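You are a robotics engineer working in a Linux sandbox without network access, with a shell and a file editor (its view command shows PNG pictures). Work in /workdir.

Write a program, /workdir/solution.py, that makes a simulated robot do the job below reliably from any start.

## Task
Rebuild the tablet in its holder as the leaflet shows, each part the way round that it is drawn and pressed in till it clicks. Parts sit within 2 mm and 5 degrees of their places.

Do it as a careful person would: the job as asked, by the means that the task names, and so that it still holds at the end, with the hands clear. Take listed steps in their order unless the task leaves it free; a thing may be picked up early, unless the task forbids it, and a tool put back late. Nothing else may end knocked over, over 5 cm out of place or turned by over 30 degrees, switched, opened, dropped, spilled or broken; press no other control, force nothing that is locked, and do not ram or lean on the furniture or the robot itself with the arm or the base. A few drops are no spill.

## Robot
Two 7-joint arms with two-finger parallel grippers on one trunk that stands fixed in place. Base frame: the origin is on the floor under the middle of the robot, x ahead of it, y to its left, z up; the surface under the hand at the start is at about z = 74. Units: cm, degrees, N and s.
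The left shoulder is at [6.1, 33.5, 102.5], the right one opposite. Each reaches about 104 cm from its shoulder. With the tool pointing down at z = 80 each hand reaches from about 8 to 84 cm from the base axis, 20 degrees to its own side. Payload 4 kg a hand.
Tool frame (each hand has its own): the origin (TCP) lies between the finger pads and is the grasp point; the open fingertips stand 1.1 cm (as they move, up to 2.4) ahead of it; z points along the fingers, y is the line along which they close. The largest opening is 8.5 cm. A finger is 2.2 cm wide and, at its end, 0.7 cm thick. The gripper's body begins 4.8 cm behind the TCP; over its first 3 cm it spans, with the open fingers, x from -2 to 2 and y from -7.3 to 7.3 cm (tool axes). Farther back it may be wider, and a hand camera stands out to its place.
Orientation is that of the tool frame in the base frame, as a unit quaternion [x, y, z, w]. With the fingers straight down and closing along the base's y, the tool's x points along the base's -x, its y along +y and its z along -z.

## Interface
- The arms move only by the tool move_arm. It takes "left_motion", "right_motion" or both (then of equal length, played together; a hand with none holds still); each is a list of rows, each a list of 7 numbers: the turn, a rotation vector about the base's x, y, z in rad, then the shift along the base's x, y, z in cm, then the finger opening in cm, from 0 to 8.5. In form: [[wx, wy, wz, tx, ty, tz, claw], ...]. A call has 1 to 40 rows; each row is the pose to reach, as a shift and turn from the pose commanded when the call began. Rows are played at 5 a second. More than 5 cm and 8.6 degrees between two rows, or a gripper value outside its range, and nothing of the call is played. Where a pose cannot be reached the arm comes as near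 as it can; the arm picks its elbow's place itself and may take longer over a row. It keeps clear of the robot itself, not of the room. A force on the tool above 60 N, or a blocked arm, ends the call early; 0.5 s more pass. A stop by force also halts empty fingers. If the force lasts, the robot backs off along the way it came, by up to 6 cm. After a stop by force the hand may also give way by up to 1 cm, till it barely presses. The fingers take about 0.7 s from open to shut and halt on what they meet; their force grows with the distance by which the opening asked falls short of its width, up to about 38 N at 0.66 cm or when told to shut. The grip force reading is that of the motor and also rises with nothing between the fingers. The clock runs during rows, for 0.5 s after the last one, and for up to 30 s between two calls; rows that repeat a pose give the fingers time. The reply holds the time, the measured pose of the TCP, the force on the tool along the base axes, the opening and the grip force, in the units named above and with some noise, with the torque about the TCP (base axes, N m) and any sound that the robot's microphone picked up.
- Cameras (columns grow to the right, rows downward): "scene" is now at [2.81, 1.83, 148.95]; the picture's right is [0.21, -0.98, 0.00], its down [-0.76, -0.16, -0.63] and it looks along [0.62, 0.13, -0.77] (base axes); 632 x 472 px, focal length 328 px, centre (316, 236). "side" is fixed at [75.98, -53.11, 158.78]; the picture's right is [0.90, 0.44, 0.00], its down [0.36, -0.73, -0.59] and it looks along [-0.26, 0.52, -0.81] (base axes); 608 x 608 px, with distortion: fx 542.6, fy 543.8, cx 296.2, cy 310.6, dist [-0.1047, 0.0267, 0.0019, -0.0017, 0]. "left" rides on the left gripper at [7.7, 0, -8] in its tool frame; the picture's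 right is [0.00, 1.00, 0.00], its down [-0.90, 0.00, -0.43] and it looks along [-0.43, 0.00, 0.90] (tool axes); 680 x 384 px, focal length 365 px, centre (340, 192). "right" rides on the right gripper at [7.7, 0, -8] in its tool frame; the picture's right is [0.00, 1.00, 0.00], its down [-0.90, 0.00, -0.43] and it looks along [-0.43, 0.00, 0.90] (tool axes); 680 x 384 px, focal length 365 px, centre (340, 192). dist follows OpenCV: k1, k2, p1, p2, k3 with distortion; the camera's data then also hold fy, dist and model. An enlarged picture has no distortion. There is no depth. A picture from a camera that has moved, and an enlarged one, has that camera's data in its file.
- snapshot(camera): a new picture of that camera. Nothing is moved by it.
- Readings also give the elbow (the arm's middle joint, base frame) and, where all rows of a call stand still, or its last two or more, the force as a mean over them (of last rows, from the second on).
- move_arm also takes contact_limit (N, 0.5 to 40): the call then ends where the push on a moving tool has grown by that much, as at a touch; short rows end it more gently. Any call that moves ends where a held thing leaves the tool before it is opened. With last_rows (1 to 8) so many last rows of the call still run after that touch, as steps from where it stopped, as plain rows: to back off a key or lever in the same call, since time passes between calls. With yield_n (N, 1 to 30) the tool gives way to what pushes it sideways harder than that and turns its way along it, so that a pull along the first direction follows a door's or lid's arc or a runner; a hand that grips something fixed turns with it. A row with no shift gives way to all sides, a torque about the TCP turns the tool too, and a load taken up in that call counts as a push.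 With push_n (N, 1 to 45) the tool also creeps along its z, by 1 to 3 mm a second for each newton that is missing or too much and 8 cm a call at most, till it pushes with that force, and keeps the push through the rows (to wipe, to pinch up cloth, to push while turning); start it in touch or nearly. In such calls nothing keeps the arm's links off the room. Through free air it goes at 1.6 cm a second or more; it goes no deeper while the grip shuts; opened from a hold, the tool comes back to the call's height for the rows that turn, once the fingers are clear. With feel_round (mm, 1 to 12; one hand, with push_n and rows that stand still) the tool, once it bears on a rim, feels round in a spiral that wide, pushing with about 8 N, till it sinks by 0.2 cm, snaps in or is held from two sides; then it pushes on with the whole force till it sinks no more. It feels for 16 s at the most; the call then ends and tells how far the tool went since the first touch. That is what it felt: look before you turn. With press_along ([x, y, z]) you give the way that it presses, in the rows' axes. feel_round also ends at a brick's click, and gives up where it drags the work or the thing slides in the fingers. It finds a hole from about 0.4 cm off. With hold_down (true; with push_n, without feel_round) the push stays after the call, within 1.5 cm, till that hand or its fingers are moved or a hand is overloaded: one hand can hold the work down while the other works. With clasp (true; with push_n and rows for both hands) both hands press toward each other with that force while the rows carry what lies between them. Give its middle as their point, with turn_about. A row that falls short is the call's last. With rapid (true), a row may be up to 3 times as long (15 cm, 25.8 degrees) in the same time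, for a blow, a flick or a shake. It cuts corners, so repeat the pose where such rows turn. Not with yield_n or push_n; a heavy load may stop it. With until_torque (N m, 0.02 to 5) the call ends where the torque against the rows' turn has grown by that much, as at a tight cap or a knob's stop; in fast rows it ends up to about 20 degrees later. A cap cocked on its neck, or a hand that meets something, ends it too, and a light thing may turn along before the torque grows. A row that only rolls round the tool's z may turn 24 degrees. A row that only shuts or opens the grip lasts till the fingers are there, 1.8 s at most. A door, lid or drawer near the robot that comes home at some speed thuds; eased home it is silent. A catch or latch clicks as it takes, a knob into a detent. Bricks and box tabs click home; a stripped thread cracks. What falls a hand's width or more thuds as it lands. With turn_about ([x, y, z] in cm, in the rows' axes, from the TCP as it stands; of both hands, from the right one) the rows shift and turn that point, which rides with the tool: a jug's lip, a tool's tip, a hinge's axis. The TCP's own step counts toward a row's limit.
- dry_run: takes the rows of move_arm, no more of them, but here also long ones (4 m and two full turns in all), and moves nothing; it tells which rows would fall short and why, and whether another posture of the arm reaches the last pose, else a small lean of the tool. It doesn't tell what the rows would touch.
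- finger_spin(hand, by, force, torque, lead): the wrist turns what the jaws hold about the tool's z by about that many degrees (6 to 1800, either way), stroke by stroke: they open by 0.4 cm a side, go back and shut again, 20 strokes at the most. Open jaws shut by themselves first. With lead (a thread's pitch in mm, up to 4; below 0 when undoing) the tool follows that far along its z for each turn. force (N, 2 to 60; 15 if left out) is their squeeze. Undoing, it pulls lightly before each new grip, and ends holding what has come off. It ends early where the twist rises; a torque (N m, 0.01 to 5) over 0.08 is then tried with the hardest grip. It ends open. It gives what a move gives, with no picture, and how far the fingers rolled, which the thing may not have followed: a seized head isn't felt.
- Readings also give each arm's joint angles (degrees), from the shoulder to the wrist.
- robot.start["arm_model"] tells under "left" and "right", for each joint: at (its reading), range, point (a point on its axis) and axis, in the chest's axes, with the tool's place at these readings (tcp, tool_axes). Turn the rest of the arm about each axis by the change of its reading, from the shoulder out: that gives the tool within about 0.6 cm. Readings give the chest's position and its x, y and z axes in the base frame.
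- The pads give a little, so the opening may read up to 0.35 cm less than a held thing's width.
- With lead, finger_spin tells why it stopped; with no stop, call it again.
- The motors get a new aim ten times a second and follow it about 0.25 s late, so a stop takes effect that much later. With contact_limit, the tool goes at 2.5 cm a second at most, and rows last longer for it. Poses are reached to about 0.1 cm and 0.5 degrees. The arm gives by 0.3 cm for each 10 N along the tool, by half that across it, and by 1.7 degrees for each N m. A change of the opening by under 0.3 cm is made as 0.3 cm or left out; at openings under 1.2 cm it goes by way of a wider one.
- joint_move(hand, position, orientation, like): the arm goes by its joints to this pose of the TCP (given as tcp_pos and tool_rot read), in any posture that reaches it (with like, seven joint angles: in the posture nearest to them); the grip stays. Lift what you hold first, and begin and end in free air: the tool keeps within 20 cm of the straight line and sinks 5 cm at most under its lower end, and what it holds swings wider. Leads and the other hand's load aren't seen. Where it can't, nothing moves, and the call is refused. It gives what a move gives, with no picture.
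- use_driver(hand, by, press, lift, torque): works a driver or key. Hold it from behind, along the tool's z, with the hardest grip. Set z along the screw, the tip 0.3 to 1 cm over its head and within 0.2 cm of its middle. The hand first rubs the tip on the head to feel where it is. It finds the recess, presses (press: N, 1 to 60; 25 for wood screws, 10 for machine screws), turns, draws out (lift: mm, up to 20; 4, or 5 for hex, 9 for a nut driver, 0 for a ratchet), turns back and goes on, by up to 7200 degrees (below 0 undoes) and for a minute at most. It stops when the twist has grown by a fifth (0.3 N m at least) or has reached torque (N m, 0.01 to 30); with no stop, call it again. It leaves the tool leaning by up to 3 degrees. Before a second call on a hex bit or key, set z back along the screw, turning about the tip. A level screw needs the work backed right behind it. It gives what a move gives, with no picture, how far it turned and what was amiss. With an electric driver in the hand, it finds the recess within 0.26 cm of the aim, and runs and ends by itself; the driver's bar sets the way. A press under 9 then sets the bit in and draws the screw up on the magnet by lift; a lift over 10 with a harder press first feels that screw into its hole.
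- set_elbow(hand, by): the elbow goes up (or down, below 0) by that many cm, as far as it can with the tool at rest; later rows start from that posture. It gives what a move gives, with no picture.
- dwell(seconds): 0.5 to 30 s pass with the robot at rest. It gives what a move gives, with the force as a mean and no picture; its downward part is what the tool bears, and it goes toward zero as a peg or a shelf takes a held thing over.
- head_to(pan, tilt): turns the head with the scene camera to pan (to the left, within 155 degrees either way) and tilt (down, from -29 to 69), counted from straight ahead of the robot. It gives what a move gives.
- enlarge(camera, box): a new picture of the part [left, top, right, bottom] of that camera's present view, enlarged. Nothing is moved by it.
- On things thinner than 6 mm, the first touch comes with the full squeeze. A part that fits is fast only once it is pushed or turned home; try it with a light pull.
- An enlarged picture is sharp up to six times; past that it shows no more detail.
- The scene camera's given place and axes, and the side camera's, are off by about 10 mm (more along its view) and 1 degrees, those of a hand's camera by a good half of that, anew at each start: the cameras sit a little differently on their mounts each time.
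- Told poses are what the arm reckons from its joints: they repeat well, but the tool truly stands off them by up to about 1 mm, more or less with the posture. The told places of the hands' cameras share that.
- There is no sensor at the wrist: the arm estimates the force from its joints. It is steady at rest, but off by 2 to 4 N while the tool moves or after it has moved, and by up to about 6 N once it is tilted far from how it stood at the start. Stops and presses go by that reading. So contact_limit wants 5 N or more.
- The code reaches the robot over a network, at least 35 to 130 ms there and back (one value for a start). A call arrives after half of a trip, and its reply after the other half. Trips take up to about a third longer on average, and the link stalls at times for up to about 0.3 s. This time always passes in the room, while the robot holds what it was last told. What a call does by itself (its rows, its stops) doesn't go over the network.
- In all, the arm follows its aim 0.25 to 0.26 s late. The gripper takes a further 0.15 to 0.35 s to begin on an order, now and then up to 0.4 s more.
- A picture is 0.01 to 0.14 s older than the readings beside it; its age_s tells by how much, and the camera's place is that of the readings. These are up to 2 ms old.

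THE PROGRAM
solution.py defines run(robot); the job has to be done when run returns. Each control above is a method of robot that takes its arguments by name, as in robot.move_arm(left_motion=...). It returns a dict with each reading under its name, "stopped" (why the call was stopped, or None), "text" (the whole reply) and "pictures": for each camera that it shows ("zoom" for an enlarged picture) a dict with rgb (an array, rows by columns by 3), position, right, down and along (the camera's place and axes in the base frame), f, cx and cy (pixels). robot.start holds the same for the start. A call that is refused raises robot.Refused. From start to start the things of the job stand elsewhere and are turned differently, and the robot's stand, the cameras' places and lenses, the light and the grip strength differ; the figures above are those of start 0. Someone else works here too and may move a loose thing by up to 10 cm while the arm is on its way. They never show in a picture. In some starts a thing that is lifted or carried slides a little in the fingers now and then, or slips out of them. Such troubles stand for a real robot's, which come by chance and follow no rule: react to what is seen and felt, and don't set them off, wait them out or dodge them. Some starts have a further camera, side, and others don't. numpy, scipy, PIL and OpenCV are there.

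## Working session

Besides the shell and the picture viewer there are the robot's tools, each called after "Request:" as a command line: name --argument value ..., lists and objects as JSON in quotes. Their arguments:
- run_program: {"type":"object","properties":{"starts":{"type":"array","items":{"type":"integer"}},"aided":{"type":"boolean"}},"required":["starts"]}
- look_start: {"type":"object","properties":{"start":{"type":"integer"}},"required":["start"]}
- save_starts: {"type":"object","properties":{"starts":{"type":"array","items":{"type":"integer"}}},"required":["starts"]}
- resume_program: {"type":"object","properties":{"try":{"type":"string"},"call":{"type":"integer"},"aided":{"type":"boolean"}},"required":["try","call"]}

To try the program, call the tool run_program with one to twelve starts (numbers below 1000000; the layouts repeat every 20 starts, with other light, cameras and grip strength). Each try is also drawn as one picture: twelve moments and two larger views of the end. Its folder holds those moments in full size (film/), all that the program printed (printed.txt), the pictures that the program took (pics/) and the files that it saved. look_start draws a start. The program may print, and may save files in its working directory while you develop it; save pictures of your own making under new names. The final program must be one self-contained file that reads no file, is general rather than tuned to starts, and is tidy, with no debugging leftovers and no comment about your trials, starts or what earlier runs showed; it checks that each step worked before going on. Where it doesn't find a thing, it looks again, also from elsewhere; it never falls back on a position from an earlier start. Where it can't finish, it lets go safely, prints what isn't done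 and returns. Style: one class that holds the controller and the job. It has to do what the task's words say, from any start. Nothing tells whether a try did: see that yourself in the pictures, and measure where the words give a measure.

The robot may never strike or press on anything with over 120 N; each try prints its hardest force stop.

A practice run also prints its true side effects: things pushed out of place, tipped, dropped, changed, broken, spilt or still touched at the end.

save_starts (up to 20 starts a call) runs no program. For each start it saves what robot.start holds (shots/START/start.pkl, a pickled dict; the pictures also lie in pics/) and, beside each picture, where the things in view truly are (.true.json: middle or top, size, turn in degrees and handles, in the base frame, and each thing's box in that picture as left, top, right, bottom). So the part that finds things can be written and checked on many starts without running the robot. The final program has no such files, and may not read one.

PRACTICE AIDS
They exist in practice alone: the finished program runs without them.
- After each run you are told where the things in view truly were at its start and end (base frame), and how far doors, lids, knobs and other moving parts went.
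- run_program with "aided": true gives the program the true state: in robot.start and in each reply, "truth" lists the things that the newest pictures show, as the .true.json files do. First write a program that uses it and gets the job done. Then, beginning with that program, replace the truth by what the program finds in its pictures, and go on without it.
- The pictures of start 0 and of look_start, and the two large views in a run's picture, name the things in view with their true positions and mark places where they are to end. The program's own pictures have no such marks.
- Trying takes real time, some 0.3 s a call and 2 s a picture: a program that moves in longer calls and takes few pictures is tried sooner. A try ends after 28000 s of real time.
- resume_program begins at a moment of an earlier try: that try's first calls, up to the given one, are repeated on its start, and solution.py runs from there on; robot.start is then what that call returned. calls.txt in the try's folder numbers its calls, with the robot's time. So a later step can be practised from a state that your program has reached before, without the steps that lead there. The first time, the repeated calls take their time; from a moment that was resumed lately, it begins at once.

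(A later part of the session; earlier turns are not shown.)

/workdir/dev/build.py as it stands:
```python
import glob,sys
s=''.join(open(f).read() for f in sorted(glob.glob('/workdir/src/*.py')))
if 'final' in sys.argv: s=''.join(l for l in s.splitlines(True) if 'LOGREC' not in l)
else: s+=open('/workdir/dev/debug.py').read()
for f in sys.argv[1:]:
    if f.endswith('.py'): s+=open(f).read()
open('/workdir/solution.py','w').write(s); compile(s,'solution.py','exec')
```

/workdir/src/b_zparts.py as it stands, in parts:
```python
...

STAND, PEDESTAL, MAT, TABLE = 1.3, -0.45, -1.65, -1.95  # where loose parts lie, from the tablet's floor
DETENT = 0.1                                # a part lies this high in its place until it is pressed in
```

```bash
cd /workdir && cat dev/debug.py dev/p_drop.py dev/drops.py dev/sum.py
```

```text
# ======== development hooks ========
import time as _time, pickle as _pickle
np.set_printoptions(precision=2, suppress=True, linewidth=220)
_LOG = open("log.txt", "w"); _VIEWS = []; _J = [None]
def log(*a):
    print("%6.1f" % _J[0].reply["time_s"], *a, file=_LOG); _LOG.flush()
def _v(p): return to_vector(p).round(2)
def _wrap(name, after):
    orig = getattr(Rebuild, name)
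    def f(self, *a, **k):
        try: r = orig(self, *a, **k)
        except Setback as e:
            if name in ("play", "fit_part", "prepare"): log("  !!", name, e)
            if name == "play": _play(self, None, *a, **k)
            raise
        try: after(self, r, *a, **k)
        except Exception as e: log('  hook', name, repr(e))
        return r
    setattr(Rebuild, name, f)
_init = Rebuild.__init__
def _i(self, robot): _init(self, robot); _J[0] = self
Rebuild.__init__ = _i
_fit = fit
def fit(views, edges, pose, reach, spread):
    r = _fit(views, edges, pose, reach, spread)
    if edges is COVER.edges: log('   coverfit', _v(r[0]), '%.2f' % r[1])
    for v in views[-1:]:
        if getattr(v, "best", (0, 0, -1))[2] < r[1] or len(views) > 1: v.best = (edges, r[0], r[1], pose)
    return r
def _look(self, v, hand, thing=None, pose=None, margin=0):
    import inspect
    v.tag = "%d %s %s %s" % (len(_VIEWS), inspect.stack()[2].function, hand.name[0], thing.name if thing else ""); v.t = self.reply["time_s"]
    _VIEWS.append(v); v.truth = list(_TRUTH)
    if thing is not None and thing.name == "back cover": log("   truth", [(t["centre"], t["yaw"], t["tilt"]) for t in _TRUTH if t["name"] == "back cover"])
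    if VERBOSE > 1: log("      mount", _v(inverse(v.tool) @ v.told))
    for o in _VIEWS[-40:-39]: _VIEWS[-40] = Record(**{**vars(o), 'rgb': o.rgb.astype(np.uint8), 'clear': o.clear.astype(np.uint8)})
_wrap("look", _look)
def _play(self, r, hand, rows, **k):
    t = self.reply["text"]; extra = [l for l in t.split("\n") if l and not l.startswith(("left", "right", "time", "chest", "head", "stops so far", "stopped in"))]
    if "short" in t: extra += [l for l in t.split("\n") if "short" in l]
    if extra: log("   text:", [e[:200] for e in extra])
    if VERBOSE:
        import inspect
        fn = [s.function for s in inspect.stack()[2:6] if s.function not in ("f", "move", "travel")][:1]
        log("     ", fn, hand.name[0], "err", self.tool(hand)[:3, 3] - hand.aim[:3, 3], "F", self.force(hand), "w", self.width(hand), self.reply[hand.name + "_grip_force"], "q", np.round(self.reply[hand.name + "_joint angles"]).astype(int))
VERBOSE = 1
_wrap("play", _play)
_wrap("find_tablet", lambda s, r: log("tablet", _v(s.poses["tablet"])))
_wrap("calibrate", lambda s, r, h: log("eye", h.name, _v(h.eye), "tablet", _v(s.poses["tablet"])))
_se = Rebuild.solve_eye
def _solve(hand, sightings, tablet, floor=None):
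    r = _se(hand, sightings, tablet, floor)
    if len(sightings) >= 5 or floor: log("  solve", _v(hand.eye), _v(r), floor)
    if floor:
        for t, s in sightings: log("      res", _v(inverse(r) @ t @ hand.eye @ s))
    return r
Rebuild.solve_eye = staticmethod(_solve)
_wrap("survey", lambda s, r, p, things: log("survey", p, {t.name: [(_v(q)[[0, 1, 2, 5]]).tolist() for q in s.loose[t.name]] for t in things}))
_wrap("plan", lambda s, r, t, p, g, *a: log("PLAN", t.name, r and (r.hand.name, "cost %.1f" % r.cost, "w", r.width, "post", s.posture(r.hand, g @ r.grip)[0][3:])))
_wrap("measure", lambda s, r, h, t, p, o, level=1: log("  measured", _v(r), "z-floor %.2f" % (r[2, 3] - h.floor), "match %.2f" % _VIEWS[-1].best[2]))
_wrap("pick", lambda s, r, t, p, plan: log("  held", _v(plan.grip @ plan.hand.held), "match %.2f" % _VIEWS[-1].best[2], "w", s.width(plan.hand)))
_lah = Rebuild.look_at_held
def _lah2(s, h, t):
    old = h.held
    try: _lah(s, h, t)
    finally: log("  slid", _v(inverse(old) @ h.held), "match %.2f" % getattr(_VIEWS[-1], "best", (0, 0, -1))[2], "w", s.width(h))
Rebuild.look_at_held = _lah2
_rf = Rebuild.refresh
def _rf2(s, h, b, *a):
    old = s.poses[b.name]; r = _rf(s, h, b, *a)
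    if b is BOARD: return r
    log("  refresh", h.name[0], b.name, _v(inverse(old) @ r)[[0, 1, 2, 5]], "holder", _v(inverse(s.holder) @ r)[[0, 1, 5]] if b is TABLET else "", "match %.2f" % _VIEWS[-1].best[2]); return r
Rebuild.refresh = _rf2
_wrap("misfit", lambda s, r, *a: log("  CHECK", _v(inverse(r[1]) @ r[0])[[0, 1, 2, 5]], "match %.2f" % _VIEWS[-1].best[2]))
_wrap("draw", lambda s, r, *a: log("  DRAW"))
_wrap("prepare", lambda s, r: None)
_wrap("press", lambda s, r, *a: log("  PRESS clicks", s.clicks, "of", len(s.done) + 1))
_wrap("free_spot", lambda s, r, *a: log("  RELAY", _v(inverse(s.poses["tablet"]) @ r)))
_wrap("fit_part", lambda s, r, *a: None)
for _n in ("pinch_cover", "carry_cover", "lay_cover"): _wrap(_n, lambda s, r, *a, _n=_n: log("  done", _n, [(h.name, _v(h.held)) for h in s.hands if h.held is not None]))
def _truth(name): return [(t["centre"], t["yaw"], t["tilt"]) for t in _TRUTH if name.split()[-1] in t["name"] and name.split()[0] in t["name"]]
def _kind(t, lie): return "UP" if lie is t else "EDGE" if lie.height > t.height else "DOWN"
def LOGREC(t, lie, score, match, new, ok, pose): log("     lie", _kind(t, lie), "%.2f %.2f new %.2f" % (score, match, new), int(ok), _v(pose).round(1))
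_ch = changes
def changes(*a):
    r = _ch(*a); log("  changes", [(round(float(p.area), 1), p.place[:2].round(1).tolist()) for p in sorted(r, key=lambda e: -e.area)[:5]]); return r
_wrap("recognise", lambda s, r, t, p, radius, o: log("  RECOGNISE", p, r and (_kind(t, r[0]), _v(r[1])), "truth", _truth(t.name)))
_wrap("drag", lambda s, r, p: log("  DRAG", p))
_wrap("tip_out", lambda s, r, h, t, p, lean: log("  TIPPED", lean))
_ds = Rebuild.do_step
def _state(s): return dict(poses=s.poses, loose=s.loose, done=len(s.done), clicks=s.clicks, holder=s.holder, hands=[dict(floor=h.floor, eye=h.eye, aim=h.aim, claw=h.claw, parked=h.parked) for h in s.hands])
def _ds2(s, step):
    log("STEP", len(s.done), step[0].name, "call", _CALLS[0]); _pickle.dump(_state(s), open("state%02d.pkl" % len(s.done), "wb"))
    if not _ds(s, step): log("GAVE UP", step[0].name); print("GAVE UP", step[0].name); s.clicks = len(s.done) + 1; s.poses[step[0].name] = s.poses[step[1].name] @ step[2]
    return True
Rebuild.do_step = _ds2
def restore(s, path):
    st = _pickle.load(open(path, "rb")); s.poses, s.loose, s.clicks = st["poses"], st["loose"], st["clicks"]; s.done = STEPS[:st["done"]]
    s.holder = st.get("holder", s.poses["tablet"]); [s.loose.setdefault(t[0].name, []) for t in STEPS]
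    for h in s.hands: h.floor = s.holder[2, 3]
    for h, d in zip(s.hands, st["hands"]): vars(h).update(d)
_CALLS = [0]
class _Counted:
    def __init__(self, r): self._r = r; self.start = r.start; self.Refused = r.Refused
    def __getattr__(self, n):
        f = getattr(self._r, n)
        def g(**k):
            _CALLS[0] += 1; r = f(**k)
            if "truth" in r and r.get("pictures"): _TRUTH[:] = r["truth"]["things"] if isinstance(r["truth"], dict) else r["truth"]
            return r
        return g
_TRUTH = []
def main(robot): Rebuild(robot).run()
def run(robot):
    t0 = _time.time()
    try: main(_Counted(robot))
    except Exception as e:
        import traceback; log('!! CRASH', traceback.format_exc()); print('CRASH', repr(e))
    finally:
        log("real", _time.time() - t0, "cpu", _time.process_time(), "views", len(_VIEWS))
        out = []
        for v in _VIEWS:
            d = dict(vars(v)); d.pop("same", None); d["rgb"] = cv2.imencode(".jpg", v.rgb.astype(np.uint8), [1, 97, cv2.IMWRITE_JPEG_SAMPLING_FACTOR, cv2.IMWRITE_JPEG_SAMPLING_FACTOR_444])[1]; d["clear"] = cv2.imencode(".png", v.clear.astype(np.uint8))[1]
            out.append(d)
        _pickle.dump(out, open("views.pkl", "wb"))

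# practice only: lets each part fall once, somewhere on its way
_sd = Rebuild.set_down
_RNG = [None]
DROP = set(range(17))
def _sd2(s, hand, thing, goal, base=None):
    if _RNG[0] is None: _RNG[0] = np.random.default_rng(int(abs(s.holder[0, 3] + s.holder[1, 3]) * 1000))
    rng = _RNG[0]
    if len(s.done) in DROP and not hasattr(s.work, "dropped"):
        s.work.dropped = True
        place = goal if base is None else s.poses[base.name] @ goal
        height = max(hand.floor, place[2, 3]) + CARRY
        rows = s.path(hand, hand.aim, *[levelled(end, height) @ inverse(hand.held) for end in (hand.aim @ hand.held, place)], pace=3.0)
        k = int(rng.integers(0, len(rows))); pitch = rng.uniform(25, 55) if rng.random() < 0.35 else 0
        log("  FORCED DROP row", k, "of", len(rows), "pitch %.0f" % pitch)
        if pitch:
            end = shift(z=0.5) @ rows[k][0] @ turn(y=pitch)
            if not s.reaches(hand, end): end = rows[k][0]
            rows = rows[:k + 1] + s.path(hand, rows[k][0], end); k = len(rows); rows += rows[-1:] * 3
        rows = rows[:k] + [(p, hand.claw + 1.0) for p, _ in (rows + rows[-1:] * 3)[k:k + 3]]
        s.play(hand, rows); raise Setback("dropped on purpose")
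    return _sd(s, hand, thing, goal, base)
Rebuild.set_down = _sd2
ATTEMPTS = 9
# usage: drops.py RUN:START [STEP]  -> digest of recoveries
import sys,re,glob
n,st=sys.argv[1].split(':'); L=open(glob.glob('/workdir/runs/%03d_start%s/log.txt'%(int(n),st))[0]).read().split('\n')
out=[];cur=None
short={'there is no room for the fingers':'ROOM','it had to be drawn clear':'drag','it had to be turned over':'flip','it does not lie flat where it was seen':'FLAT','the grip missed it':'MISS','it does not lie where it should':'WHERE','it does not go into its place':'STUCK','it does not click in':'CLICK','it lies so that it cannot be made out':'unknown-drag','dropped on purpose':''}
for l in L:
    w=l.split()
    if ' STEP ' in l: cur=['%s %s @%d:'%(w[2],' '.join(w[3:-2]),float(w[0]))]; out.append(cur); first=True
    elif cur is None: continue
    elif 'FORCED DROP' in l: cur.append('(p%s)'%w[-1])
    elif 'RECOGNISE' in l:
        m=re.search(r"'(UP|DOWN|EDGE)'",l)
        if first: cur.append(re.sub(r'[\[\]() ]|\.0\b','',l.split('truth')[1])); first=False
        cur.append(m[1].lower() if m else '-')
    elif '!! fit_part' in l:
        t=l.split('fit_part ')[1]; cur.append(short.get(t,'SLIP' if 'left the tool' in t or 'slipped' in t else 'REACH' if 'reach' in t else 'FORCE' if 'force' in t else t[:30]))
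    elif 'GAVE UP' in l: cur.append('**GAVE UP**')
for c in out: print(' '.join(c))
# usage: sum.py RUN  -> short digest of each start of a run
import sys,glob,re
for d in sorted(glob.glob('/workdir/runs/%03d_*'%int(sys.argv[1]))):
    try: L=open(d+'/log.txt').read().split('\n')
    except OSError: print(d,'no log'); continue
    print('==',d.split('/')[-1], [l.strip() for l in L if ' real ' in l]); step=''; row=[]
    for l in L:
        if ' STEP ' in l: step=' '.join(l.split()[2:-2])
        if '!!' in l or 'DRAW' in l or 'GAVE' in l or ('text:' in l and 'snap' not in l and 'stops so far' not in l): print('  ',step,'|',' '.join(l.split())[:170])
        if ' slid ' in l:
            v=[float(x) for x in re.search(r'\[(.*?)\]',l)[1].split()]
            if max(map(abs,v[:3]))>0.05 or abs(v[5])>1.5: print('  ',step,'|',' '.join(l.split()))
        if ' CHECK ' in l:
            v=[float(x) for x in re.search(r'\[(.*?)\]',l)[1].split()]; row.append('%d/%.1f'%(round(100*(v[0]**2+v[1]**2)**.5),abs(v[3])))
        if ' STEP ' in l: row.append('|')
    print('  ',' '.join(row))
```

```bash
cd /workdir && sed -i 's/STAND, PEDESTAL, MAT, TABLE = 1.3, -0.45, -1.65, -1.95/STAND, PEDESTAL, MAT, TABLE = 1.3, -0.45, -1.37, -1.95/' src/b_zparts.py && python3 dev/build.py && timeout 500 python3 dev/mock.py 0 last=3 | tail -5
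```

```text
The tablet is rebuilt.
seated 6 of 17 t 302.69999999999385
```

Request:
run_program --starts '[9,20,29,36,37,38,39,40]' --aided true

```text
start 9: the program ran to its end; ended at 1204 s after 821 calls; force stops 0; side effects: none; picture: runs/031_start9/film.png
truly, at the start (base frame, cm): main board middle [72.7, 40.2, 75.7], turned -94.0 degrees; large camera middle [76.3, -7.1, 75.8], turned -96.0 degrees; small camera middle [70.0, -18.0, 75.8], turned -96.0 degrees; card reader middle [75.3, -23.9, 75.7], turned 0.0 degrees; vibration motor middle [64.8, -12.1, 75.7], turned -92.0 degrees; headphone socket middle [70.7, -6.8, 75.8], turned -91.0 degrees; charging board middle [64.4, -17.7, 75.7], turned -92.0 degrees; antenna module middle [76.0, -12.7, 75.7], turned -4.0 degrees; loudspeaker middle [65.1, -6.5, 75.8], turned -92.0 degrees; loudspeaker middle [64.1, -23.2, 75.8], turned -90.0 degrees; tablet battery middle [64.5, 45.6, 75.7], turned -93.0 degrees; tablet battery middle [63.8, 36.0, 75.7], turned -93.0 degrees; wide shield middle [75.6, -18.3, 75.7], turned -3.0 degrees; small shield middle [69.7, -23.6, 75.7], turned -96.0 degrees; back cover middle [95.9, -10.2, 77.0], turned -79.0 degrees; camera window middle [70.4, -12.4, 75.7], turned -96.0 degrees
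truly, at the end (base frame, cm): main board middle [74.2, 12.8, 76.2], turned -90.0 degrees; large camera middle [74.4, 20.0, 76.3], turned -90.0 degrees; card reader middle [71.9, 20.0, 76.2], turned -90.0 degrees; headphone socket middle [74.5, 3.6, 76.2], turned -89.0 degrees; charging board middle [71.6, 3.8, 76.2], turned -89.0 degrees; antenna module middle [69.1, 4.0, 76.2], turned -90.0 degrees; loudspeaker middle [66.2, 4.0, 76.3], turned -90.0 degrees; tablet battery middle [68.5, 8.9, 76.2], turned -90.0 degrees; tablet battery middle [68.5, 15.1, 76.2], turned -90.0 degrees; wide shield middle [74.2, 15.4, 76.3], turned -90.0 degrees; small shield middle [74.2, 11.4, 76.3], turned -90.0 degrees; back cover middle [70.0, 12.0, 76.6], turned -90.0 degrees; camera window middle [74.4, 20.0, 77.0], turned -90.0 degrees; stand plate middle [67.8, 12.0, 77.0], turned -90.0 degrees; parts board middle [64.5, 40.8, 74.7], turned -94.0 degrees
The tablet is rebuilt.

start 20: the program ran to its end; ended at 1312 s after 864 calls; force stops 0; side effects: none; picture: runs/031_start20/film.png
truly, at the start (base frame, cm): main board middle [59.0, 38.5, 75.7], turned -80.0 degrees; large camera middle [65.0, -5.4, 75.8], turned -91.0 degrees; small camera middle [59.6, -16.7, 75.8], turned -92.0 degrees; card reader middle [65.4, -22.2, 75.7], turned 5.0 degrees; vibration motor middle [53.9, -11.3, 75.7], turned -87.0 degrees; headphone socket middle [59.4, -5.5, 75.8], turned -86.0 degrees; charging board middle [54.0, -16.9, 75.7], turned -87.0 degrees; antenna module middle [65.1, -11.0, 75.7], turned 1.0 degrees; loudspeaker middle [53.8, -5.7, 75.8], turned -88.0 degrees; loudspeaker middle [54.2, -22.5, 75.8], turned -85.0 degrees; tablet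 battery middle [49.7, 41.8, 75.7], turned -79.0 degrees; tablet battery middle [51.3, 32.3, 75.7], turned -79.0 degrees; wide shield middle [65.2, -16.6, 75.7], turned 2.0 degrees; small shield middle [59.8, -22.3, 75.7], turned -92.0 degrees; back cover middle [82.5, -14.1, 77.0], turned -96.0 degrees; camera window middle [59.5, -11.1, 75.7], turned -91.0 degrees
truly, at the end (base frame, cm): large camera middle [64.4, 20.0, 76.3], turned -90.0 degrees; small camera middle [64.5, 6.0, 76.2], turned -89.0 degrees; card reader middle [61.9, 20.0, 76.2], turned -90.0 degrees; vibration motor middle [59.5, 20.0, 76.2], turned -85.0 degrees; headphone socket middle [64.5, 3.6, 76.2], turned -91.0 degrees; charging board middle [61.6, 3.8, 76.2], turned -89.0 degrees; antenna module middle [59.1, 4.0, 76.2], turned -90.0 degrees; loudspeaker middle [56.2, 4.0, 76.3], turned -90.0 degrees; loudspeaker middle [56.2, 20.0, 76.3], turned -90.0 degrees; tablet battery middle [58.5, 15.1, 76.2], turned -90.0 degrees; wide shield middle [64.2, 15.4, 76.3], turned -90.0 degrees; small shield middle [64.2, 11.4, 76.3], turned -90.0 degrees; back cover middle [60.0, 12.0, 76.6], turned -90.0 degrees; camera window middle [64.4, 20.0, 77.0], turned -90.0 degrees; stand plate middle [57.8, 12.0, 77.0], turned -90.0 degrees; parts board middle [50.9, 37.1, 74.7], turned -80.0 degrees
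card reader: the grip missed it
card reader: the grip missed it
card reader: the grip missed it
card reader: it had to be drawn clear
card reader: it lies so that it cannot be made out
card reader: it does not lie flat where it was seen
card reader: it had to be drawn clear
The tablet is rebuilt.

start 29: the program ran to its end; ended at 2084 s after 1379 calls; force stops 0; side effects: none; picture: runs/031_start29/film.png
truly, at the start (base frame, cm): main board middle [72.7, 40.2, 75.7], turned -94.0 degrees; large camera middle [76.3, -7.1, 75.8], turned -96.0 degrees; small camera middle [70.0, -18.0, 75.8], turned -96.0 degrees; card reader middle [75.3, -23.9, 75.7], turned 0.0 degrees; vibration motor middle [64.8, -12.1, 75.7], turned -92.0 degrees; headphone socket middle [70.7, -6.8, 75.8], turned -91.0 degrees; charging board middle [64.4, -17.7, 75.7], turned -92.0 degrees; antenna module middle [76.0, -12.7, 75.7], turned -4.0 degrees; loudspeaker middle [65.1, -6.5, 75.8], turned -92.0 degrees; loudspeaker middle [64.1, -23.2, 75.8], turned -90.0 degrees; tablet battery middle [64.5, 45.6, 75.7], turned -93.0 degrees; tablet battery middle [63.8, 36.0, 75.7], turned -93.0 degrees; wide shield middle [75.6, -18.3, 75.7], turned -3.0 degrees; small shield middle [69.7, -23.6, 75.7], turned -96.0 degrees; back cover middle [95.9, -10.2, 77.0], turned -79.0 degrees; camera window middle [70.4, -12.4, 75.7], turned -96.0 degrees
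truly, at the end (base frame, cm): main board middle [74.2, 12.8, 76.2], turned -90.0 degrees; large camera middle [74.4, 20.0, 76.3], turned -90.0 degrees; card reader middle [71.9, 20.0, 76.2], turned -91.0 degrees; vibration motor middle [69.5, 20.0, 76.2], turned -99.0 degrees; headphone socket middle [74.5, 3.6, 76.2], turned -90.0 degrees; charging board middle [71.6, 3.8, 76.2], turned -90.0 degrees; antenna module middle [69.1, 4.0, 76.2], turned -90.0 degrees; loudspeaker middle [66.2, 20.0, 76.3], turned -90.0 degrees; loudspeaker middle [66.2, 4.0, 76.3], turned -91.0 degrees; tablet battery middle [68.5, 8.9, 76.2], turned -90.0 degrees; tablet battery middle [68.5, 15.1, 76.2], turned -90.0 degrees; wide shield middle [74.2, 15.4, 76.3], turned -90.0 degrees; small shield middle [74.2, 11.4, 76.3], turned -90.0 degrees; back cover middle [69.7, 12.0, 76.6], turned -90.0 degrees; camera window middle [74.2, 20.0, 77.1], turned -90.0 degrees; stand plate middle [67.5, 12.0, 77.1], turned -90.0 degrees
back cover: it does not go into its place
back cover: it does not go into its place
back cover: it does not go into its place
back cover: it does not go into its place
back cover: it does not go into its place
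back cover: it does not go into its place
back cover: it does not go into its place
back cover: it does not go into its place
back cover: it does not go into its place
back cover: it does not go into its place
back cover: it does not go into its place
back cover: it does not go into its place
back cover: it does not go into its place
back cover: it does not go into its place
GAVE UP back cover
The tablet is rebuilt.

start 36: the program ran to its end; ended at 980 s after 676 calls; force stops 0; side effects: none; picture: runs/031_start36/film.png
truly, at the start (base frame, cm): main board middle [62.3, 39.1, 75.7], turned -101.0 degrees; large camera middle [59.4, -9.0, 75.8], turned -110.0 degrees; small camera middle [50.8, -18.1, 75.8], turned -110.0 degrees; card reader middle [54.5, -25.1, 75.7], turned -14.0 degrees; vibration motor middle [47.1, -11.1, 75.7], turned -105.0 degrees; headphone socket middle [54.0, -7.4, 75.8], turned -104.0 degrees; charging board middle [45.4, -16.5, 75.7], turned -105.0 degrees; antenna module middle [57.8, -14.4, 75.7], turned -17.0 degrees; loudspeaker middle [48.7, -5.7, 75.8], turned -106.0 degrees; loudspeaker middle [43.8, -21.8, 75.8], turned -104.0 degrees; tablet battery middle [54.8, 45.5, 75.7], turned -100.0 degrees; tablet battery middle [52.9, 36.1, 75.7], turned -100.0 degrees; wide shield middle [56.1, -19.7, 75.7], turned -16.0 degrees; small shield middle [49.1, -23.5, 75.7], turned -110.0 degrees; back cover middle [71.1, -23.8, 77.0], turned -89.0 degrees; camera window middle [52.4, -12.7, 75.7], turned -109.0 degrees
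truly, at the end (base frame, cm): main board middle [64.2, 12.8, 76.2], turned -90.0 degrees; large camera middle [64.4, 20.0, 76.3], turned -89.0 degrees; small camera middle [64.5, 6.0, 76.2], turned -90.0 degrees; card reader middle [61.9, 20.0, 76.2], turned -90.0 degrees; vibration motor middle [59.5, 20.0, 76.2], turned -103.0 degrees; headphone socket middle [64.5, 3.6, 76.2], turned -91.0 degrees; charging board middle [61.6, 3.8, 76.2], turned -91.0 degrees; antenna module middle [59.1, 4.0, 76.2], turned -90.0 degrees; loudspeaker middle [56.2, 20.0, 76.3], turned -89.0 degrees; loudspeaker middle [56.2, 4.0, 76.3], turned -90.0 degrees; tablet battery middle [58.5, 8.9, 76.2], turned -90.0 degrees; tablet battery middle [58.5, 15.1, 76.2], turned -90.0 degrees; wide shield middle [64.2, 15.4, 76.3], turned -90.0 degrees; small shield middle [64.2, 11.4, 76.3], turned -91.0 degrees; back cover middle [60.0, 12.0, 76.6], turned -90.0 degrees; camera window middle [64.4, 20.0, 77.0], turned -90.0 degrees
The tablet is rebuilt.

start 37: the program ran to its end; ended at 1036 s after 703 calls; force stops 0; side effects: none; picture: runs/031_start37/film.png
truly, at the start (base frame, cm): main board middle [63.4, 33.2, 75.7], turned -102.0 degrees; large camera middle [65.9, -15.3, 75.8], turned -126.0 degrees; small camera middle [55.1, -21.6, 75.8], turned -126.0 degrees; card reader middle [56.7, -29.3, 75.7], turned -30.0 degrees; vibration motor middle [53.4, -13.9, 75.7], turned -121.0 degrees; headphone socket middle [61.2, -12.2, 75.8], turned -120.0 degrees; charging board middle [50.4, -18.5, 75.7], turned -121.0 degrees; antenna module middle [62.8, -20.0, 75.7], turned -34.0 degrees; loudspeaker middle [56.5, -9.2, 75.8], turned -122.0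 degrees; loudspeaker middle [47.3, -23.2, 75.8], turned -120.0 degrees; tablet battery middle [56.1, 39.8, 75.7], turned -101.0 degrees; tablet battery middle [54.0, 30.4, 75.7], turned -101.0 degrees; wide shield middle [59.8, -24.6, 75.7], turned -32.0 degrees; small shield middle [52.0, -26.3, 75.7], turned -126.0 degrees; back cover middle [79.1, -18.5, 77.0], turned -92.0 degrees; camera window middle [58.1, -16.9, 75.7], turned -126.0 degrees
truly, at the end (base frame, cm): large camera middle [69.4, 15.0, 76.3], turned -90.0 degrees; card reader middle [66.9, 15.0, 76.2], turned -91.0 degrees; vibration motor middle [64.5, 15.0, 76.2], turned -123.0 degrees; headphone socket middle [69.5, -1.4, 76.2], turned -90.0 degrees; charging board middle [66.6, -1.2, 76.2], turned -90.0 degrees; antenna module middle [64.1, -1.0, 76.2], turned -90.0 degrees; loudspeaker middle [61.2, -1.0, 76.3], turned -91.0 degrees; loudspeaker middle [61.2, 15.0, 76.3], turned -91.0 degrees; tablet battery middle [63.5, 3.9, 76.2], turned -90.0 degrees; tablet battery middle [63.5, 10.1, 76.2], turned -90.0 degrees; wide shield middle [69.2, 10.4, 76.3], turned -90.0 degrees; small shield middle [69.2, 6.4, 76.3], turned -89.0 degrees; back cover middle [65.0, 7.0, 76.6], turned -90.0 degrees; camera window middle [69.4, 15.0, 77.0], turned -90.0 degrees; stand plate middle [62.8, 7.0, 77.0], turned -90.0 degrees; parts board middle [55.4, 35.0, 74.7], turned -102.0 degrees
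The tablet is rebuilt.

start 38: the program ran to its end; ended at 930 s after 654 calls; force stops 0; side effects: none; picture: runs/031_start38/film.png
truly, at the start (base frame, cm): main board middle [69.4, 29.7, 75.7], turned -98.0 degrees; large camera middle [67.1, -20.5, 75.8], turned -91.0 degrees; small camera middle [61.8, -31.9, 75.8], turned -91.0 degrees; card reader middle [67.5, -37.3, 75.7], turned 5.0 degrees; vibration motor middle [56.0, -26.5, 75.7], turned -87.0 degrees; headphone socket middle [61.5, -20.7, 75.8], turned -86.0 degrees; charging board middle [56.2, -32.0, 75.7], turned -87.0 degrees; antenna module middle [67.2, -26.1, 75.7], turned 1.0 degrees; loudspeaker middle [55.9, -20.9, 75.8], turned -87.0 degrees; loudspeaker middle [56.3, -37.6, 75.8], turned -85.0 degrees; tablet battery middle [61.5, 35.7, 75.7], turned -97.0 degrees; tablet battery middle [60.2, 26.2, 75.7], turned -97.0 degrees; wide shield middle [67.4, -31.7, 75.7], turned 2.0 degrees; small shield middle [61.9, -37.5, 75.7], turned -91.0 degrees; back cover middle [80.5, -29.5, 77.0], turned -79.0 degrees; camera window middle [61.6, -26.3, 75.7], turned -91.0 degrees
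truly, at the end (base frame, cm): main board middle [64.2, 2.8, 76.2], turned -90.0 degrees; large camera middle [64.4, 10.0, 76.3], turned -90.0 degrees; small camera middle [64.5, -4.0, 76.2], turned -90.0 degrees; card reader middle [61.9, 10.0, 76.2], turned -89.0 degrees; vibration motor middle [59.5, 10.0, 76.2], turned -81.0 degrees; headphone socket middle [64.5, -6.4, 76.2], turned -90.0 degrees; charging board middle [61.6, -6.2, 76.2], turned -90.0 degrees; antenna module middle [59.1, -6.0, 76.2], turned -90.0 degrees; loudspeaker middle [56.2, -6.0, 76.3], turned -90.0 degrees; loudspeaker middle [56.2, 10.0, 76.3], turned -90.0 degrees; tablet battery middle [58.5, -1.1, 76.2], turned -90.0 degrees; tablet battery middle [58.5, 5.1, 76.2], turned -90.0 degrees; wide shield middle [64.2, 5.4, 76.3], turned -90.0 degrees; small shield middle [64.2, 1.4, 76.3], turned -90.0 degrees; back cover middle [60.0, 2.0, 76.6], turned -90.0 degrees; camera window middle [64.4, 10.0, 77.0], turned -90.0 degrees
The tablet is rebuilt.

start 39: the program ran to its end; ended at 1251 s after 861 calls; force stops 0; side effects: none; picture: runs/031_start39/film.png
truly, at the start (base frame, cm): main board middle [65.3, 39.6, 75.7], turned -63.0 degrees; large camera middle [60.6, -13.7, 75.8], turned -90.0 degrees; small camera middle [55.7, -25.2, 75.8], turned -90.0 degrees; card reader middle [61.6, -30.5, 75.7], turned 6.0 degrees; vibration motor middle [49.8, -19.9, 75.7], turned -85.0 degrees; headphone socket middle [55.0, -14.0, 75.8], turned -84.0 degrees; charging board middle [50.1, -25.5, 75.7], turned -85.0 degrees; antenna module middle [60.9, -19.3, 75.7], turned 3.0 degrees; loudspeaker middle [49.5, -14.3, 75.8], turned -86.0 degrees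; loudspeaker middle [50.4, -31.1, 75.8], turned -84.0 degrees; tablet battery middle [55.4, 40.0, 75.7], turned -62.0 degrees; tablet battery middle [59.7, 31.5, 75.7], turned -62.0 degrees; wide shield middle [61.3, -24.9, 75.7], turned 4.0 degrees; small shield middle [56.0, -30.8, 75.7], turned -90.0 degrees; back cover middle [84.3, -13.9, 77.0], turned -73.0 degrees; camera window middle [55.4, -19.6, 75.7], turned -89.0 degrees
truly, at the end (base frame, cm): main board middle [64.2, 7.8, 76.2], turned -90.0 degrees; large camera middle [64.4, 15.0, 76.3], turned -90.0 degrees; small camera middle [64.5, 1.0, 76.2], turned -90.0 degrees; card reader middle [61.9, 15.0, 76.2], turned -90.0 degrees; vibration motor middle [59.5, 15.0, 76.2], turned -83.0 degrees; headphone socket middle [64.5, -1.4, 76.2], turned -90.0 degrees; charging board middle [61.6, -1.2, 76.2], turned -90.0 degrees; antenna module middle [59.1, -1.0, 76.2], turned -90.0 degrees; loudspeaker middle [56.2, -1.0, 76.3], turned -90.0 degrees; loudspeaker middle [56.2, 15.0, 76.3], turned -89.0 degrees; tablet battery middle [58.5, 3.9, 76.2], turned -90.0 degrees; tablet battery middle [58.5, 10.1, 76.2], turned -90.0 degrees; wide shield middle [64.2, 10.4, 76.3], turned -90.0 degrees; small shield middle [64.2, 6.4, 76.3], turned -89.0 degrees; back cover middle [60.0, 7.0, 76.6], turned -90.0 degrees; camera window middle [64.4, 15.0, 77.0], turned -90.0 degrees
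small camera: it does not lie where it should
small camera: it had to be turned over
small camera: the left arm stopped: out of reach
card reader: the left arm stopped: stopped in row 4 (left hand): the held thing left the tool; the commanded pose is now the measured one
The tablet is rebuilt.

start 40: the program ran to its end; ended at 995 s after 672 calls; force stops 0; side effects: none; picture: runs/031_start40/film.png
truly, at the start (base frame, cm): main board middle [59.0, 38.5, 75.7], turned -80.0 degrees; large camera middle [65.0, -5.4, 75.8], turned -91.0 degrees; small camera middle [59.6, -16.7, 75.8], turned -92.0 degrees; card reader middle [65.4, -22.2, 75.7], turned 5.0 degrees; vibration motor middle [53.9, -11.3, 75.7], turned -87.0 degrees; headphone socket middle [59.4, -5.5, 75.8], turned -86.0 degrees; charging board middle [54.0, -16.9, 75.7], turned -87.0 degrees; antenna module middle [65.1, -11.0, 75.7], turned 1.0 degrees; loudspeaker middle [53.8, -5.7, 75.8], turned -88.0 degrees; loudspeaker middle [54.2, -22.5, 75.8], turned -85.0 degrees; tablet battery middle [49.7, 41.8, 75.7], turned -79.0 degrees; tablet battery middle [51.3, 32.3, 75.7], turned -79.0 degrees; wide shield middle [65.2, -16.6, 75.7], turned 2.0 degrees; small shield middle [59.8, -22.3, 75.7], turned -92.0 degrees; back cover middle [82.5, -14.1, 77.0], turned -96.0 degrees; camera window middle [59.5, -11.1, 75.7], turned -91.0 degrees
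truly, at the end (base frame, cm): main board middle [64.2, 12.9, 76.2], turned -90.0 degrees; large camera middle [64.4, 20.1, 76.3], turned -90.0 degrees; small camera middle [64.5, 6.1, 76.2], turned -90.0 degrees; card reader middle [61.9, 20.1, 76.2], turned -90.0 degrees; vibration motor middle [59.5, 20.1, 76.2], turned -85.0 degrees; headphone socket middle [64.5, 3.7, 76.2], turned -91.0 degrees; charging board middle [61.6, 3.9, 76.2], turned -90.0 degrees; antenna module middle [59.1, 4.1, 76.2], turned -90.0 degrees; loudspeaker middle [56.2, 4.1, 76.3], turned -89.0 degrees; loudspeaker middle [56.2, 20.1, 76.3], turned -90.0 degrees; tablet battery middle [58.5, 9.0, 76.2], turned -90.0 degrees; tablet battery middle [58.5, 15.2, 76.2], turned -90.0 degrees; wide shield middle [64.2, 15.5, 76.3], turned -90.0 degrees; small shield middle [64.2, 11.5, 76.3], turned -90.0 degrees; back cover middle [60.0, 12.1, 76.6], turned -90.0 degrees; camera window middle [64.4, 20.0, 77.0], turned -90.0 degrees
The tablet is rebuilt.
```

```bash
cd /workdir && python3 dev/sum.py 31 | cut -c1-200 | grep -v "back cover | .*DRAW" | head -90
```

```text
== 031_start20 ['1311.9 real 1707.7379169464111 cpu 107.24816191 views 280']
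   6 card reader | 451.8 !! fit_part the grip missed it
   6 card reader | 493.1 !! fit_part the grip missed it
   6 card reader | 531.9 !! play the left arm stopped: stopped in row 8 (left hand): the force on the tool changed by as much as was asked; the commanded pose now lies on the row's line, as
   6 card reader | 533.7 !! fit_part the grip missed it
   6 card reader | 573.0 DRAW
   6 card reader | 573.0 !! fit_part it had to be drawn clear
   6 card reader | 614.9 DRAW
   6 card reader | 614.9 !! fit_part it lies so that it cannot be made out
   6 card reader | 642.5 !! fit_part it does not lie flat where it was seen
   6 card reader | 676.2 DRAW
   6 card reader | 676.2 !! fit_part it had to be drawn clear
   8 charging board | 869.5 slid [-0.01 0.08 0. 0. -0. -0. ] match 0.83 w 1.99
   9 headphone socket | 925.1 DRAW
   | 1/0.0 1/0.0 | 2/0.1 2/0.3 | 5/0.6 2/0.6 | 4/0.2 4/0.3 | 3/0.6 1/0.6 | 1/0.0 2/0.1 | 2/0.0 1/0.1 | 3/0.1 2/0.1 | 3/0.9 4/0.1 | 1/2.5 1/0.6 2/0.2 | 1/0.0 2/0.1 | 0/0.1 1/0.2 | 4/0.1 0/0.1 | 4/0.5 1
== 031_start29 ['2083.6 real 2304.00479388237 cpu 105.481122469 views 323']
   14 back cover | 1051.4 !! fit_part it does not go into its place
   14 back cover | 1121.4 !! fit_part it does not go into its place
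   14 back cover | 1190.8 !! fit_part it does not go into its place
   14 back cover | 1261.7 !! fit_part it does not go into its place
   14 back cover | 1328.8 !! fit_part it does not go into its place
   14 back cover | 1399.2 !! fit_part it does not go into its place
   14 back cover | 1468.9 !! fit_part it does not go into its place
   14 back cover | 1538.9 !! fit_part it does not go into its place
   14 back cover | 1608.0 !! fit_part it does not go into its place
   14 back cover | 1680.7 !! fit_part it does not go into its place
   14 back cover | 1749.5 !! fit_part it does not go into its place
   14 back cover | 1818.5 !! fit_part it does not go into its place
   14 back cover | 1888.5 !! fit_part it does not go into its place
   14 back cover | 1957.4 !! fit_part it does not go into its place
   14 back cover | 1961.1 GAVE UP back cover
   | 2/0.1 3/0.1 | 2/0.1 1/0.1 | 5/0.1 1/0.0 | 4/0.4 3/0.1 | 4/1.0 4/0.4 | 5/0.1 1/0.0 | 5/0.7 0/1.5 | 1/0.2 0/0.5 | 2/0.5 1/2.3 | 1/0.3 0/0.0 | 3/0.1 0/0.2 | 4/0.6 0/0.7 | 4/0.2 2/0.0 | 1/0.4 0/0.3 |
== 031_start36 ['980.1 real 1362.3901381492615 cpu 63.860527423 views 202']
   8 charging board | 530.9 DRAW
   12 battery | 717.9 text: ['heard: pop']
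   13 battery | 770.4 text: ['heard: pop']
   14 back cover | 866.6 text: ['heard: pop']
   | 2/0.3 4/0.3 | 2/0.3 2/0.2 | 2/1.2 4/1.1 | 8/1.1 6/1.5 | 0/0.0 1/0.1 | 1/0.0 4/0.0 | 5/0.1 1/0.1 | 1/0.1 1/0.1 | 1/2.9 9/1.0 2/1.3 | 3/0.4 8/0.4 | 4/0.3 0/0.6 | 4/0.1 1/0.1 | 1/0.7 1/0.2 | 3/0.5 2
== 031_start37 ['1035.7 real 1451.1484713554382 cpu 69.63294429 views 215']
   9 headphone socket | 604.1 DRAW
   9 headphone socket | 613.2 DRAW
   12 battery | 765.7 text: ['heard: pop']
   | 8/0.2 6/0.2 | 7/0.4 5/0.3 | 7/0.5 6/0.4 | 2/0.2 2/0.3 | 6/0.7 2/0.5 | 3/0.1 3/0.1 | 4/0.8 0/0.7 | 2/0.5 1/0.3 | 1/0.7 4/0.5 | 14/0.3 5/4.5 6/0.3 2/0.6 | 1/1.1 0/1.1 | 3/0.6 0/0.6 | 2/0.9 1/0.0 | 
== 031_start38 ['929.7 real 1344.1641368865967 cpu 63.364388018 views 202']
   8 charging board | 501.4 slid [-0.01 0.07 0. -0. -0. 0. ] match 0.81 w 2.01
   13 battery | 732.0 text: ['heard: pop']
   | 2/0.1 3/0.0 | 4/0.0 1/0.0 | 5/0.1 2/0.0 | 2/0.1 2/0.3 | 2/0.1 2/0.1 | 5/0.1 2/0.0 | 4/0.6 1/0.5 | 3/0.2 0/0.1 | 4/0.2 3/0.3 | 2/0.1 2/0.0 | 0/0.2 1/0.3 | 2/0.2 0/0.2 | 3/0.5 2/0.2 | 3/1.1 2/0.1 |
== 031_start39 ['1251.4 real 1615.3450939655304 cpu 79.931741053 views 256']
   4 small camera | 328.1 !! play the right arm stopped: stopped in row 5 (right hand): the force on the tool changed by as much as was asked; the commanded pose now lies on the row's line, 
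   4 small camera | 333.0 DRAW
   4 small camera | 338.4 !! play the right arm stopped: stopped in row 5 (right hand): the force on the tool changed by as much as was asked; the commanded pose now lies on the row's line, 
   4 small camera | 342.6 DRAW
   4 small camera | 343.5 !! fit_part it does not lie where it should
   4 small camera | 385.3 slid [-0.06 0.02 -0. -0. 0. 0. ] match 1.00 w 1.01
   4 small camera | 427.3 !! fit_part it had to be turned over
   4 small camera | 492.2 !! play the left arm stopped: out of reach
   4 small camera | 492.2 text: ['left hand out of reach, approached as far as the arm can: row 8 (row 8: joint 4 at its end (1 is at the shoulder); short by 0.8 cm and 9.0 degrees)']
   4 small camera | 492.2 !! fit_part the left arm stopped: out of reach
   6 card reader | 689.0 !! play the left arm stopped: stopped in row 4 (left hand): the held thing left the tool; the commanded pose is now the measured one
   6 card reader | 689.0 !! fit_part the left arm stopped: stopped in row 4 (left hand): the held thing left the tool; the commanded pose is now the measured one
   8 charging board | 814.1 slid [-0.02 0.08 -0. -0. 0. 0. ] match 0.78 w 2.0
   10 loudspeaker | 911.6 DRAW
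   12 battery | 999.5 text: ['heard: pop']
   13 battery | 1042.7 text: ['heard: pop']
   14 back cover | 1143.7 text: ['heard: pop']
   | 4/0.3 4/0.0 | 5/0.2 5/0.2 | 3/0.8 4/0.7 | 4/0.3 0/0.5 | 9/43.9 7/9.0 4/0.0 2/0.2 | 5/0.0 3/0.0 | 2/0.0 1/0.0 | 2/0.2 2/0.2 | 0/0.4 3/0.2 | 2/0.5 1/0.3 | 14/0.1 5/0.3 1/0.6 | 1/0.0 1/0.0 | 3/0.4 0
== 031_start40 ['994.5 real 1379.9915897846222 cpu 65.562852986 views 206']
   8 charging board | 551.2 slid [-0.01 0.12 -0. 0. 0. -0. ] match 0.85 w 2.0
   | 11/0.0 6/0.2 | 9/0.4 4/0.6 | 3/0.1 4/0.1 | 3/0.3 6/0.2 | 2/0.0 3/0.0 | 5/0.0 2/0.0 | 4/0.1 1/0.1 | 3/0.1 1/0.1 | 4/0.4 4/0.4 | 1/0.9 1/0.8 | 4/0.4 5/0.4 | 1/0.5 0/0.6 | 1/0.4 1/0.4 | 3/0.5 3/0.3 
== 031_start9 ['1203.8 real 1617.8774893283844 cpu 71.586956893 views 234']
   12 battery | 920.2 text: ['heard: pop']
   | 7/0.2 3/0.2 | 6/0.4 6/0.1 | 1/0.3 3/0.2 | 3/0.0 8/0.1 | 2/0.2 4/0.1 | 4/0.1 2/0.0 | 2/0.3 1/0.3 | 4/0.4 2/0.5 | 3/1.4 1/1.1 | 3/0.0 3/0.1 | 4/0.9 1/0.9 | 4/0.5 0/0.5 | 2/0.2 1/0.1 | 2/0.5 1/0.4 |
```

```bash
cd /workdir && grep -n "STEP 14" runs/031_start29/log.txt; awk '$1>=930 && $1<=1056' runs/031_start29/log.txt | cut -c1-190 | grep -v "^ *[0-9.]* *\['\(view_from_above\|park\|lift\|hover\)" | head -90
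```

```text
669: 937.7 STEP 14 back cover call 654
 930.5       ['press'] l err [-0.    0.04 -0.05] F [-1.3  0.4 -0.1] w 0.0 35.1 q [ 15  65 -17  47  17  70 -28]
 931.8       ['press'] l err [ 0.11 -0.03  0.38] F [-1.7  1.8  4.9] w 0.0 33.9 q [ 15  65 -17  47  17  70 -28]
 933.0       ['press'] l err [ 0.19 -0.05  0.77] F [-2.2  1.9  9.3] w 0.0 33.3 q [ 15  65 -17  47  17  70 -28]
 934.2    text: ['heard: snap']
 934.2       ['press'] l err [ 0.26 -0.08  1.07] F [-2.3  2.7 13.7] w 0.0 34.3 q [ 15  65 -17  47  17  70 -28]
 935.3       ['press'] l err [ 0.04 -0.   -0.08] F [-0.4  1.3 -1.2] w 0.0 35.3 q [ 15  65 -17  47  16  70 -28]
 936.7   PRESS clicks 14 of 14
 937.7   refresh l tablet [ 0.01 -0.03  0.01  0.03] holder [ 0.11 -0.02 -0.14] match 0.98
 937.7   CHECK [-0.   -0.   -0.    0.28] match 0.85
 937.7 STEP 14 back cover call 654
 947.4    truth [([95.9, -10.2, 77.0], -79.0, 0)]
 947.4    coverfit [ 96.03 -10.27  77.32   0.    -0.   -79.19] 1.00
 947.4    coverfit [ 96.45 -10.4   75.26  -0.    -0.   -79.12] 0.59
 947.4    coverfit [ 96.04 -10.26  77.29   0.    -0.   -79.19] 1.00
 947.4 survey [ 89.94 -16.2   75.99] {'back cover': [[96.03, -10.27, 77.32, -79.19]]}
 961.6       ['measure'] r err [-0.   -0.03 -0.04] F [ 1.5  1.  -0.4] w 8.52 0.2 q [  7  58 -20  50  22  48 -15]
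 961.6    truth [([95.9, -10.2, 77.0], -79.0, 0)]
 961.6    coverfit [ 95.93 -10.25  77.19   0.43  -0.58 -79.15] 0.99
 963.0       ['measure'] r err [-0.05  0.09 -0.06] F [ 1.3  1.5 -0.6] w 8.52 0.1 q [ 10  69 -20  25  21  62  -9]
 963.0    truth [([95.9, -10.2, 77.0], -79.0, 0)]
 963.0    coverfit [ 95.99 -10.23  77.26   0.06  -0.51 -79.3 ] 1.00
 963.0    coverfit [ 95.97 -10.23  77.18   0.06  -0.51 -79.41] 0.90
 963.0   measured [ 95.97 -10.23  77.18   0.06  -0.51 -79.41] z-floor 1.22 match 0.90
 967.0       ['pinch_cover'] r err [0.   0.08 0.03] F [ 1.7  2.  -1.8] w 3.0 0.0 q [ 36  72  40  76  33 -23  23]
 968.6       ['pinch_cover'] r err [ 0.05 -0.01  0.02] F [ 1.9  2.2 -1.3] w 3.0 0.0 q [ 32  73  34  67  39 -16  20]
 970.7       ['pinch_cover'] r err [0.04 0.   0.11] F [2.3 2.6 0.1] w 1.92 0.2 q [ 32  73  35  68  38 -17  21]
 974.0       ['pinch_cover'] r err [ 0.02  0.06 -0.02] F [-0.3  0.7 -2.5] w 0.64 43.1 q [ 44  85  56  76  -1 -38  32]
 974.0   done pinch_cover [('right', array([  -0.  ,    0.32,    6.59,    0.  , -127.28, -127.28]))]
 981.1       ['carry_cover'] r err [ 0.06 -0.    0.08] F [ 0.3  1.6 -3.3] w 0.64 42.6 q [ 96  97  80  88 -50   8  42]
 983.2       ['carry_cover'] r err [-0.02 -0.02 -0.04] F [-0.7  2.1 -2.1] w 0.64 43.0 q [ 96 104  84  86 -52  11  36]
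 983.2   done carry_cover [('right', array([  -0.  ,    0.32,    6.59,    0.  , -127.28, -127.28]))]
 986.7    truth [([70.1, 11.9, 78.6], -90.0, 15)]
 986.7    coverfit [ 70.26  11.79  78.87 -11.48  11.92 -89.4 ] 0.98
 986.7    coverfit [ 70.66  11.76  78.93  -8.88   9.27 -89.98] 0.57
 988.7       ['lay_cover'] r err [-0.04  0.02  0.01] F [ 0.2  3.4 -1.6] w 0.64 42.3 q [ 96 109  88  84 -52  13  32]
 994.2       ['lay_cover'] r err [0.04 0.03 0.03] F [ 2.3  1.8 -0.9] w 2.96 0.5 q [ 83  74  62  81 -44  19  60]
 996.0       ['lay_cover'] r err [0.01 0.08 0.03] F [ 2.4  2.5 -0.4] w 2.96 0.0 q [ 85  73  62  84 -43  19  59]
 997.4       ['lay_cover'] r err [ 0.01 -0.04  0.01] F [ 2.7  2.6 -2.4] w 2.96 0.0 q [ 89  66  67  86 -40  26  61]
 997.4   done lay_cover []
1012.0    truth [([69.7, 12.0, 76.6], -90.0, 1)]
1012.0    coverfit [ 69.73  11.89  76.94  -0.62   0.65 -90.15] 1.00
1012.0   CHECK [-0.01 -0.32 -0.02  0.06] match 1.00
1013.1       ['draw'] l err [-0.05  0.04  0.01] F [-0.6  0.1 -0.6] w 8.52 0.0 q [ 16  63  -7  43   7  75 -21]
1014.3       ['draw'] l err [ 0.02 -0.04 -0.05] F [-0.2  0.  -1.2] w 8.52 0.1 q [ 16  65  -7  45   7  70 -21]
1015.9       ['feel'] l err [ 0.03 -0.01  0.2 ] F [-0.6  2.2  3.5] w 8.52 0.6 q [ 16  66  -7  46   7  69 -21]
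1017.4       ['draw'] l err [-0.01 -0.03  0.19] F [-1.8  2.2  3.8] w 8.52 0.1 q [ 16  66  -7  44   7  70 -21]
1019.0   DRAW
1020.0    truth [([69.7, 12.0, 76.6], -90.0, 1)]
1020.0    coverfit [ 69.71  11.9   76.96  -0.8    0.67 -90.12] 1.00
1020.0   CHECK [-0.02 -0.33  0.    0.09] match 1.00
1021.1       ['draw'] l err [0.01 0.01 0.01] F [-1.   0.8 -0.2] w 8.52 0.2 q [ 16  63  -7  43   6  75 -21]
1022.3       ['draw'] l err [ 0.05  0.02 -0.03] F [-1.   1.5 -0.4] w 8.52 0.0 q [ 16  65  -6  45   6  70 -21]
1023.9       ['feel'] l err [ 0.05 -0.01  0.2 ] F [-3.5  0.6  2.1] w 8.52 0.0 q [ 16  66  -6  45   6  69 -21]
1025.5       ['draw'] l err [-0.01 -0.04  0.16] F [-3.7  0.4  2.9] w 8.52 0.7 q [ 16  66  -6  44   6  70 -20]
1027.0   DRAW
1028.0    truth [([69.7, 12.0, 76.6], -90.0, 1)]
1028.0    coverfit [ 69.73  11.87  76.93  -0.58   0.65 -90.2 ] 1.00
1028.0   CHECK [ 0.01 -0.32 -0.03  0.02] match 1.00
1029.2       ['draw'] l err [-0.03 -0.02 -0.01] F [-0.8  0.3 -0.8] w 8.52 0.1 q [ 16  63  -6  43   6  75 -20]
1030.3       ['draw'] l err [-0.01  0.02 -0.05] F [-0.7 -0.1  0.8] w 8.52 0.0 q [ 15  65  -8  45   8  70 -22]
1031.9       ['feel'] l err [ 0.03 -0.04  0.2 ] F [-1.8  0.7  3.4] w 8.52 0.3 q [ 15  66  -8  45   8  69 -22]
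1033.5       ['draw'] l err [ 0.   -0.08  0.19] F [-3.9  1.1  3.7] w 8.52 0.3 q [ 15  66  -8  44   8  70 -21]
1035.2   DRAW
1036.2    truth [([69.7, 12.0, 76.6], -90.0, 1)]
1036.2    coverfit [ 69.72  11.9   76.94  -0.64   0.57 -90.16] 0.99
1036.2   CHECK [-0.02 -0.32 -0.02  0.05] match 0.99
1037.3       ['draw'] l err [ 0.03  0.06 -0.07] F [-0.5  0.5 -1. ] w 8.52 0.1 q [ 16  63  -8  43   8  75 -21]
1038.5       ['draw'] l err [ 0.04  0.02 -0.03] F [ 0.2 -0.4 -0.3] w 8.52 0.1 q [ 16  65  -8  45   8  70 -21]
1040.1       ['feel'] l err [0.07 0.02 0.19] F [-1.8  1.3  3. ] w 8.52 0.6 q [ 16  66  -8  45   8  69 -21]
1041.7       ['draw'] l err [-0.04 -0.04  0.19] F [-2.9  1.   3.2] w 8.52 0.0 q [ 16  66  -8  44   8  70 -21]
1043.2   DRAW
1044.2    truth [([69.7, 12.0, 76.6], -90.0, 1)]
1044.2    coverfit [ 69.73  11.9   76.95  -0.74   0.62 -90.11] 1.00
1044.2   CHECK [-0.02 -0.32 -0.01  0.11] match 1.00
1045.3       ['draw'] l err [ 0.02 -0.02  0.03] F [-1.1  0.1 -0.8] w 8.52 0.2 q [ 16  63  -8  42   7  75 -21]
1046.5       ['draw'] l err [-0.02  0.02 -0.01] F [-1.4  0.5 -1. ] w 8.52 0.0 q [ 16  65  -7  45   7  70 -21]
1048.1       ['feel'] l err [ 0.01 -0.    0.18] F [-0.5  1.5  3.2] w 8.52 0.3 q [ 16  66  -7  45   7  69 -21]
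1049.7       ['draw'] l err [-0.03 -0.03  0.2 ] F [-1.8  0.6  3.9] w 8.52 0.1 q [ 16  66  -7  44   7  70 -21]
1051.4   DRAW
1051.4   !! fit_part it does not go into its place
1052.8       ['release'] l err [ 0.02 -0.02 -0.06] F [ 0.8 -0.9  0.4] w 8.52 0.0 q [ 16  63  -7  42   7  75 -21]
```

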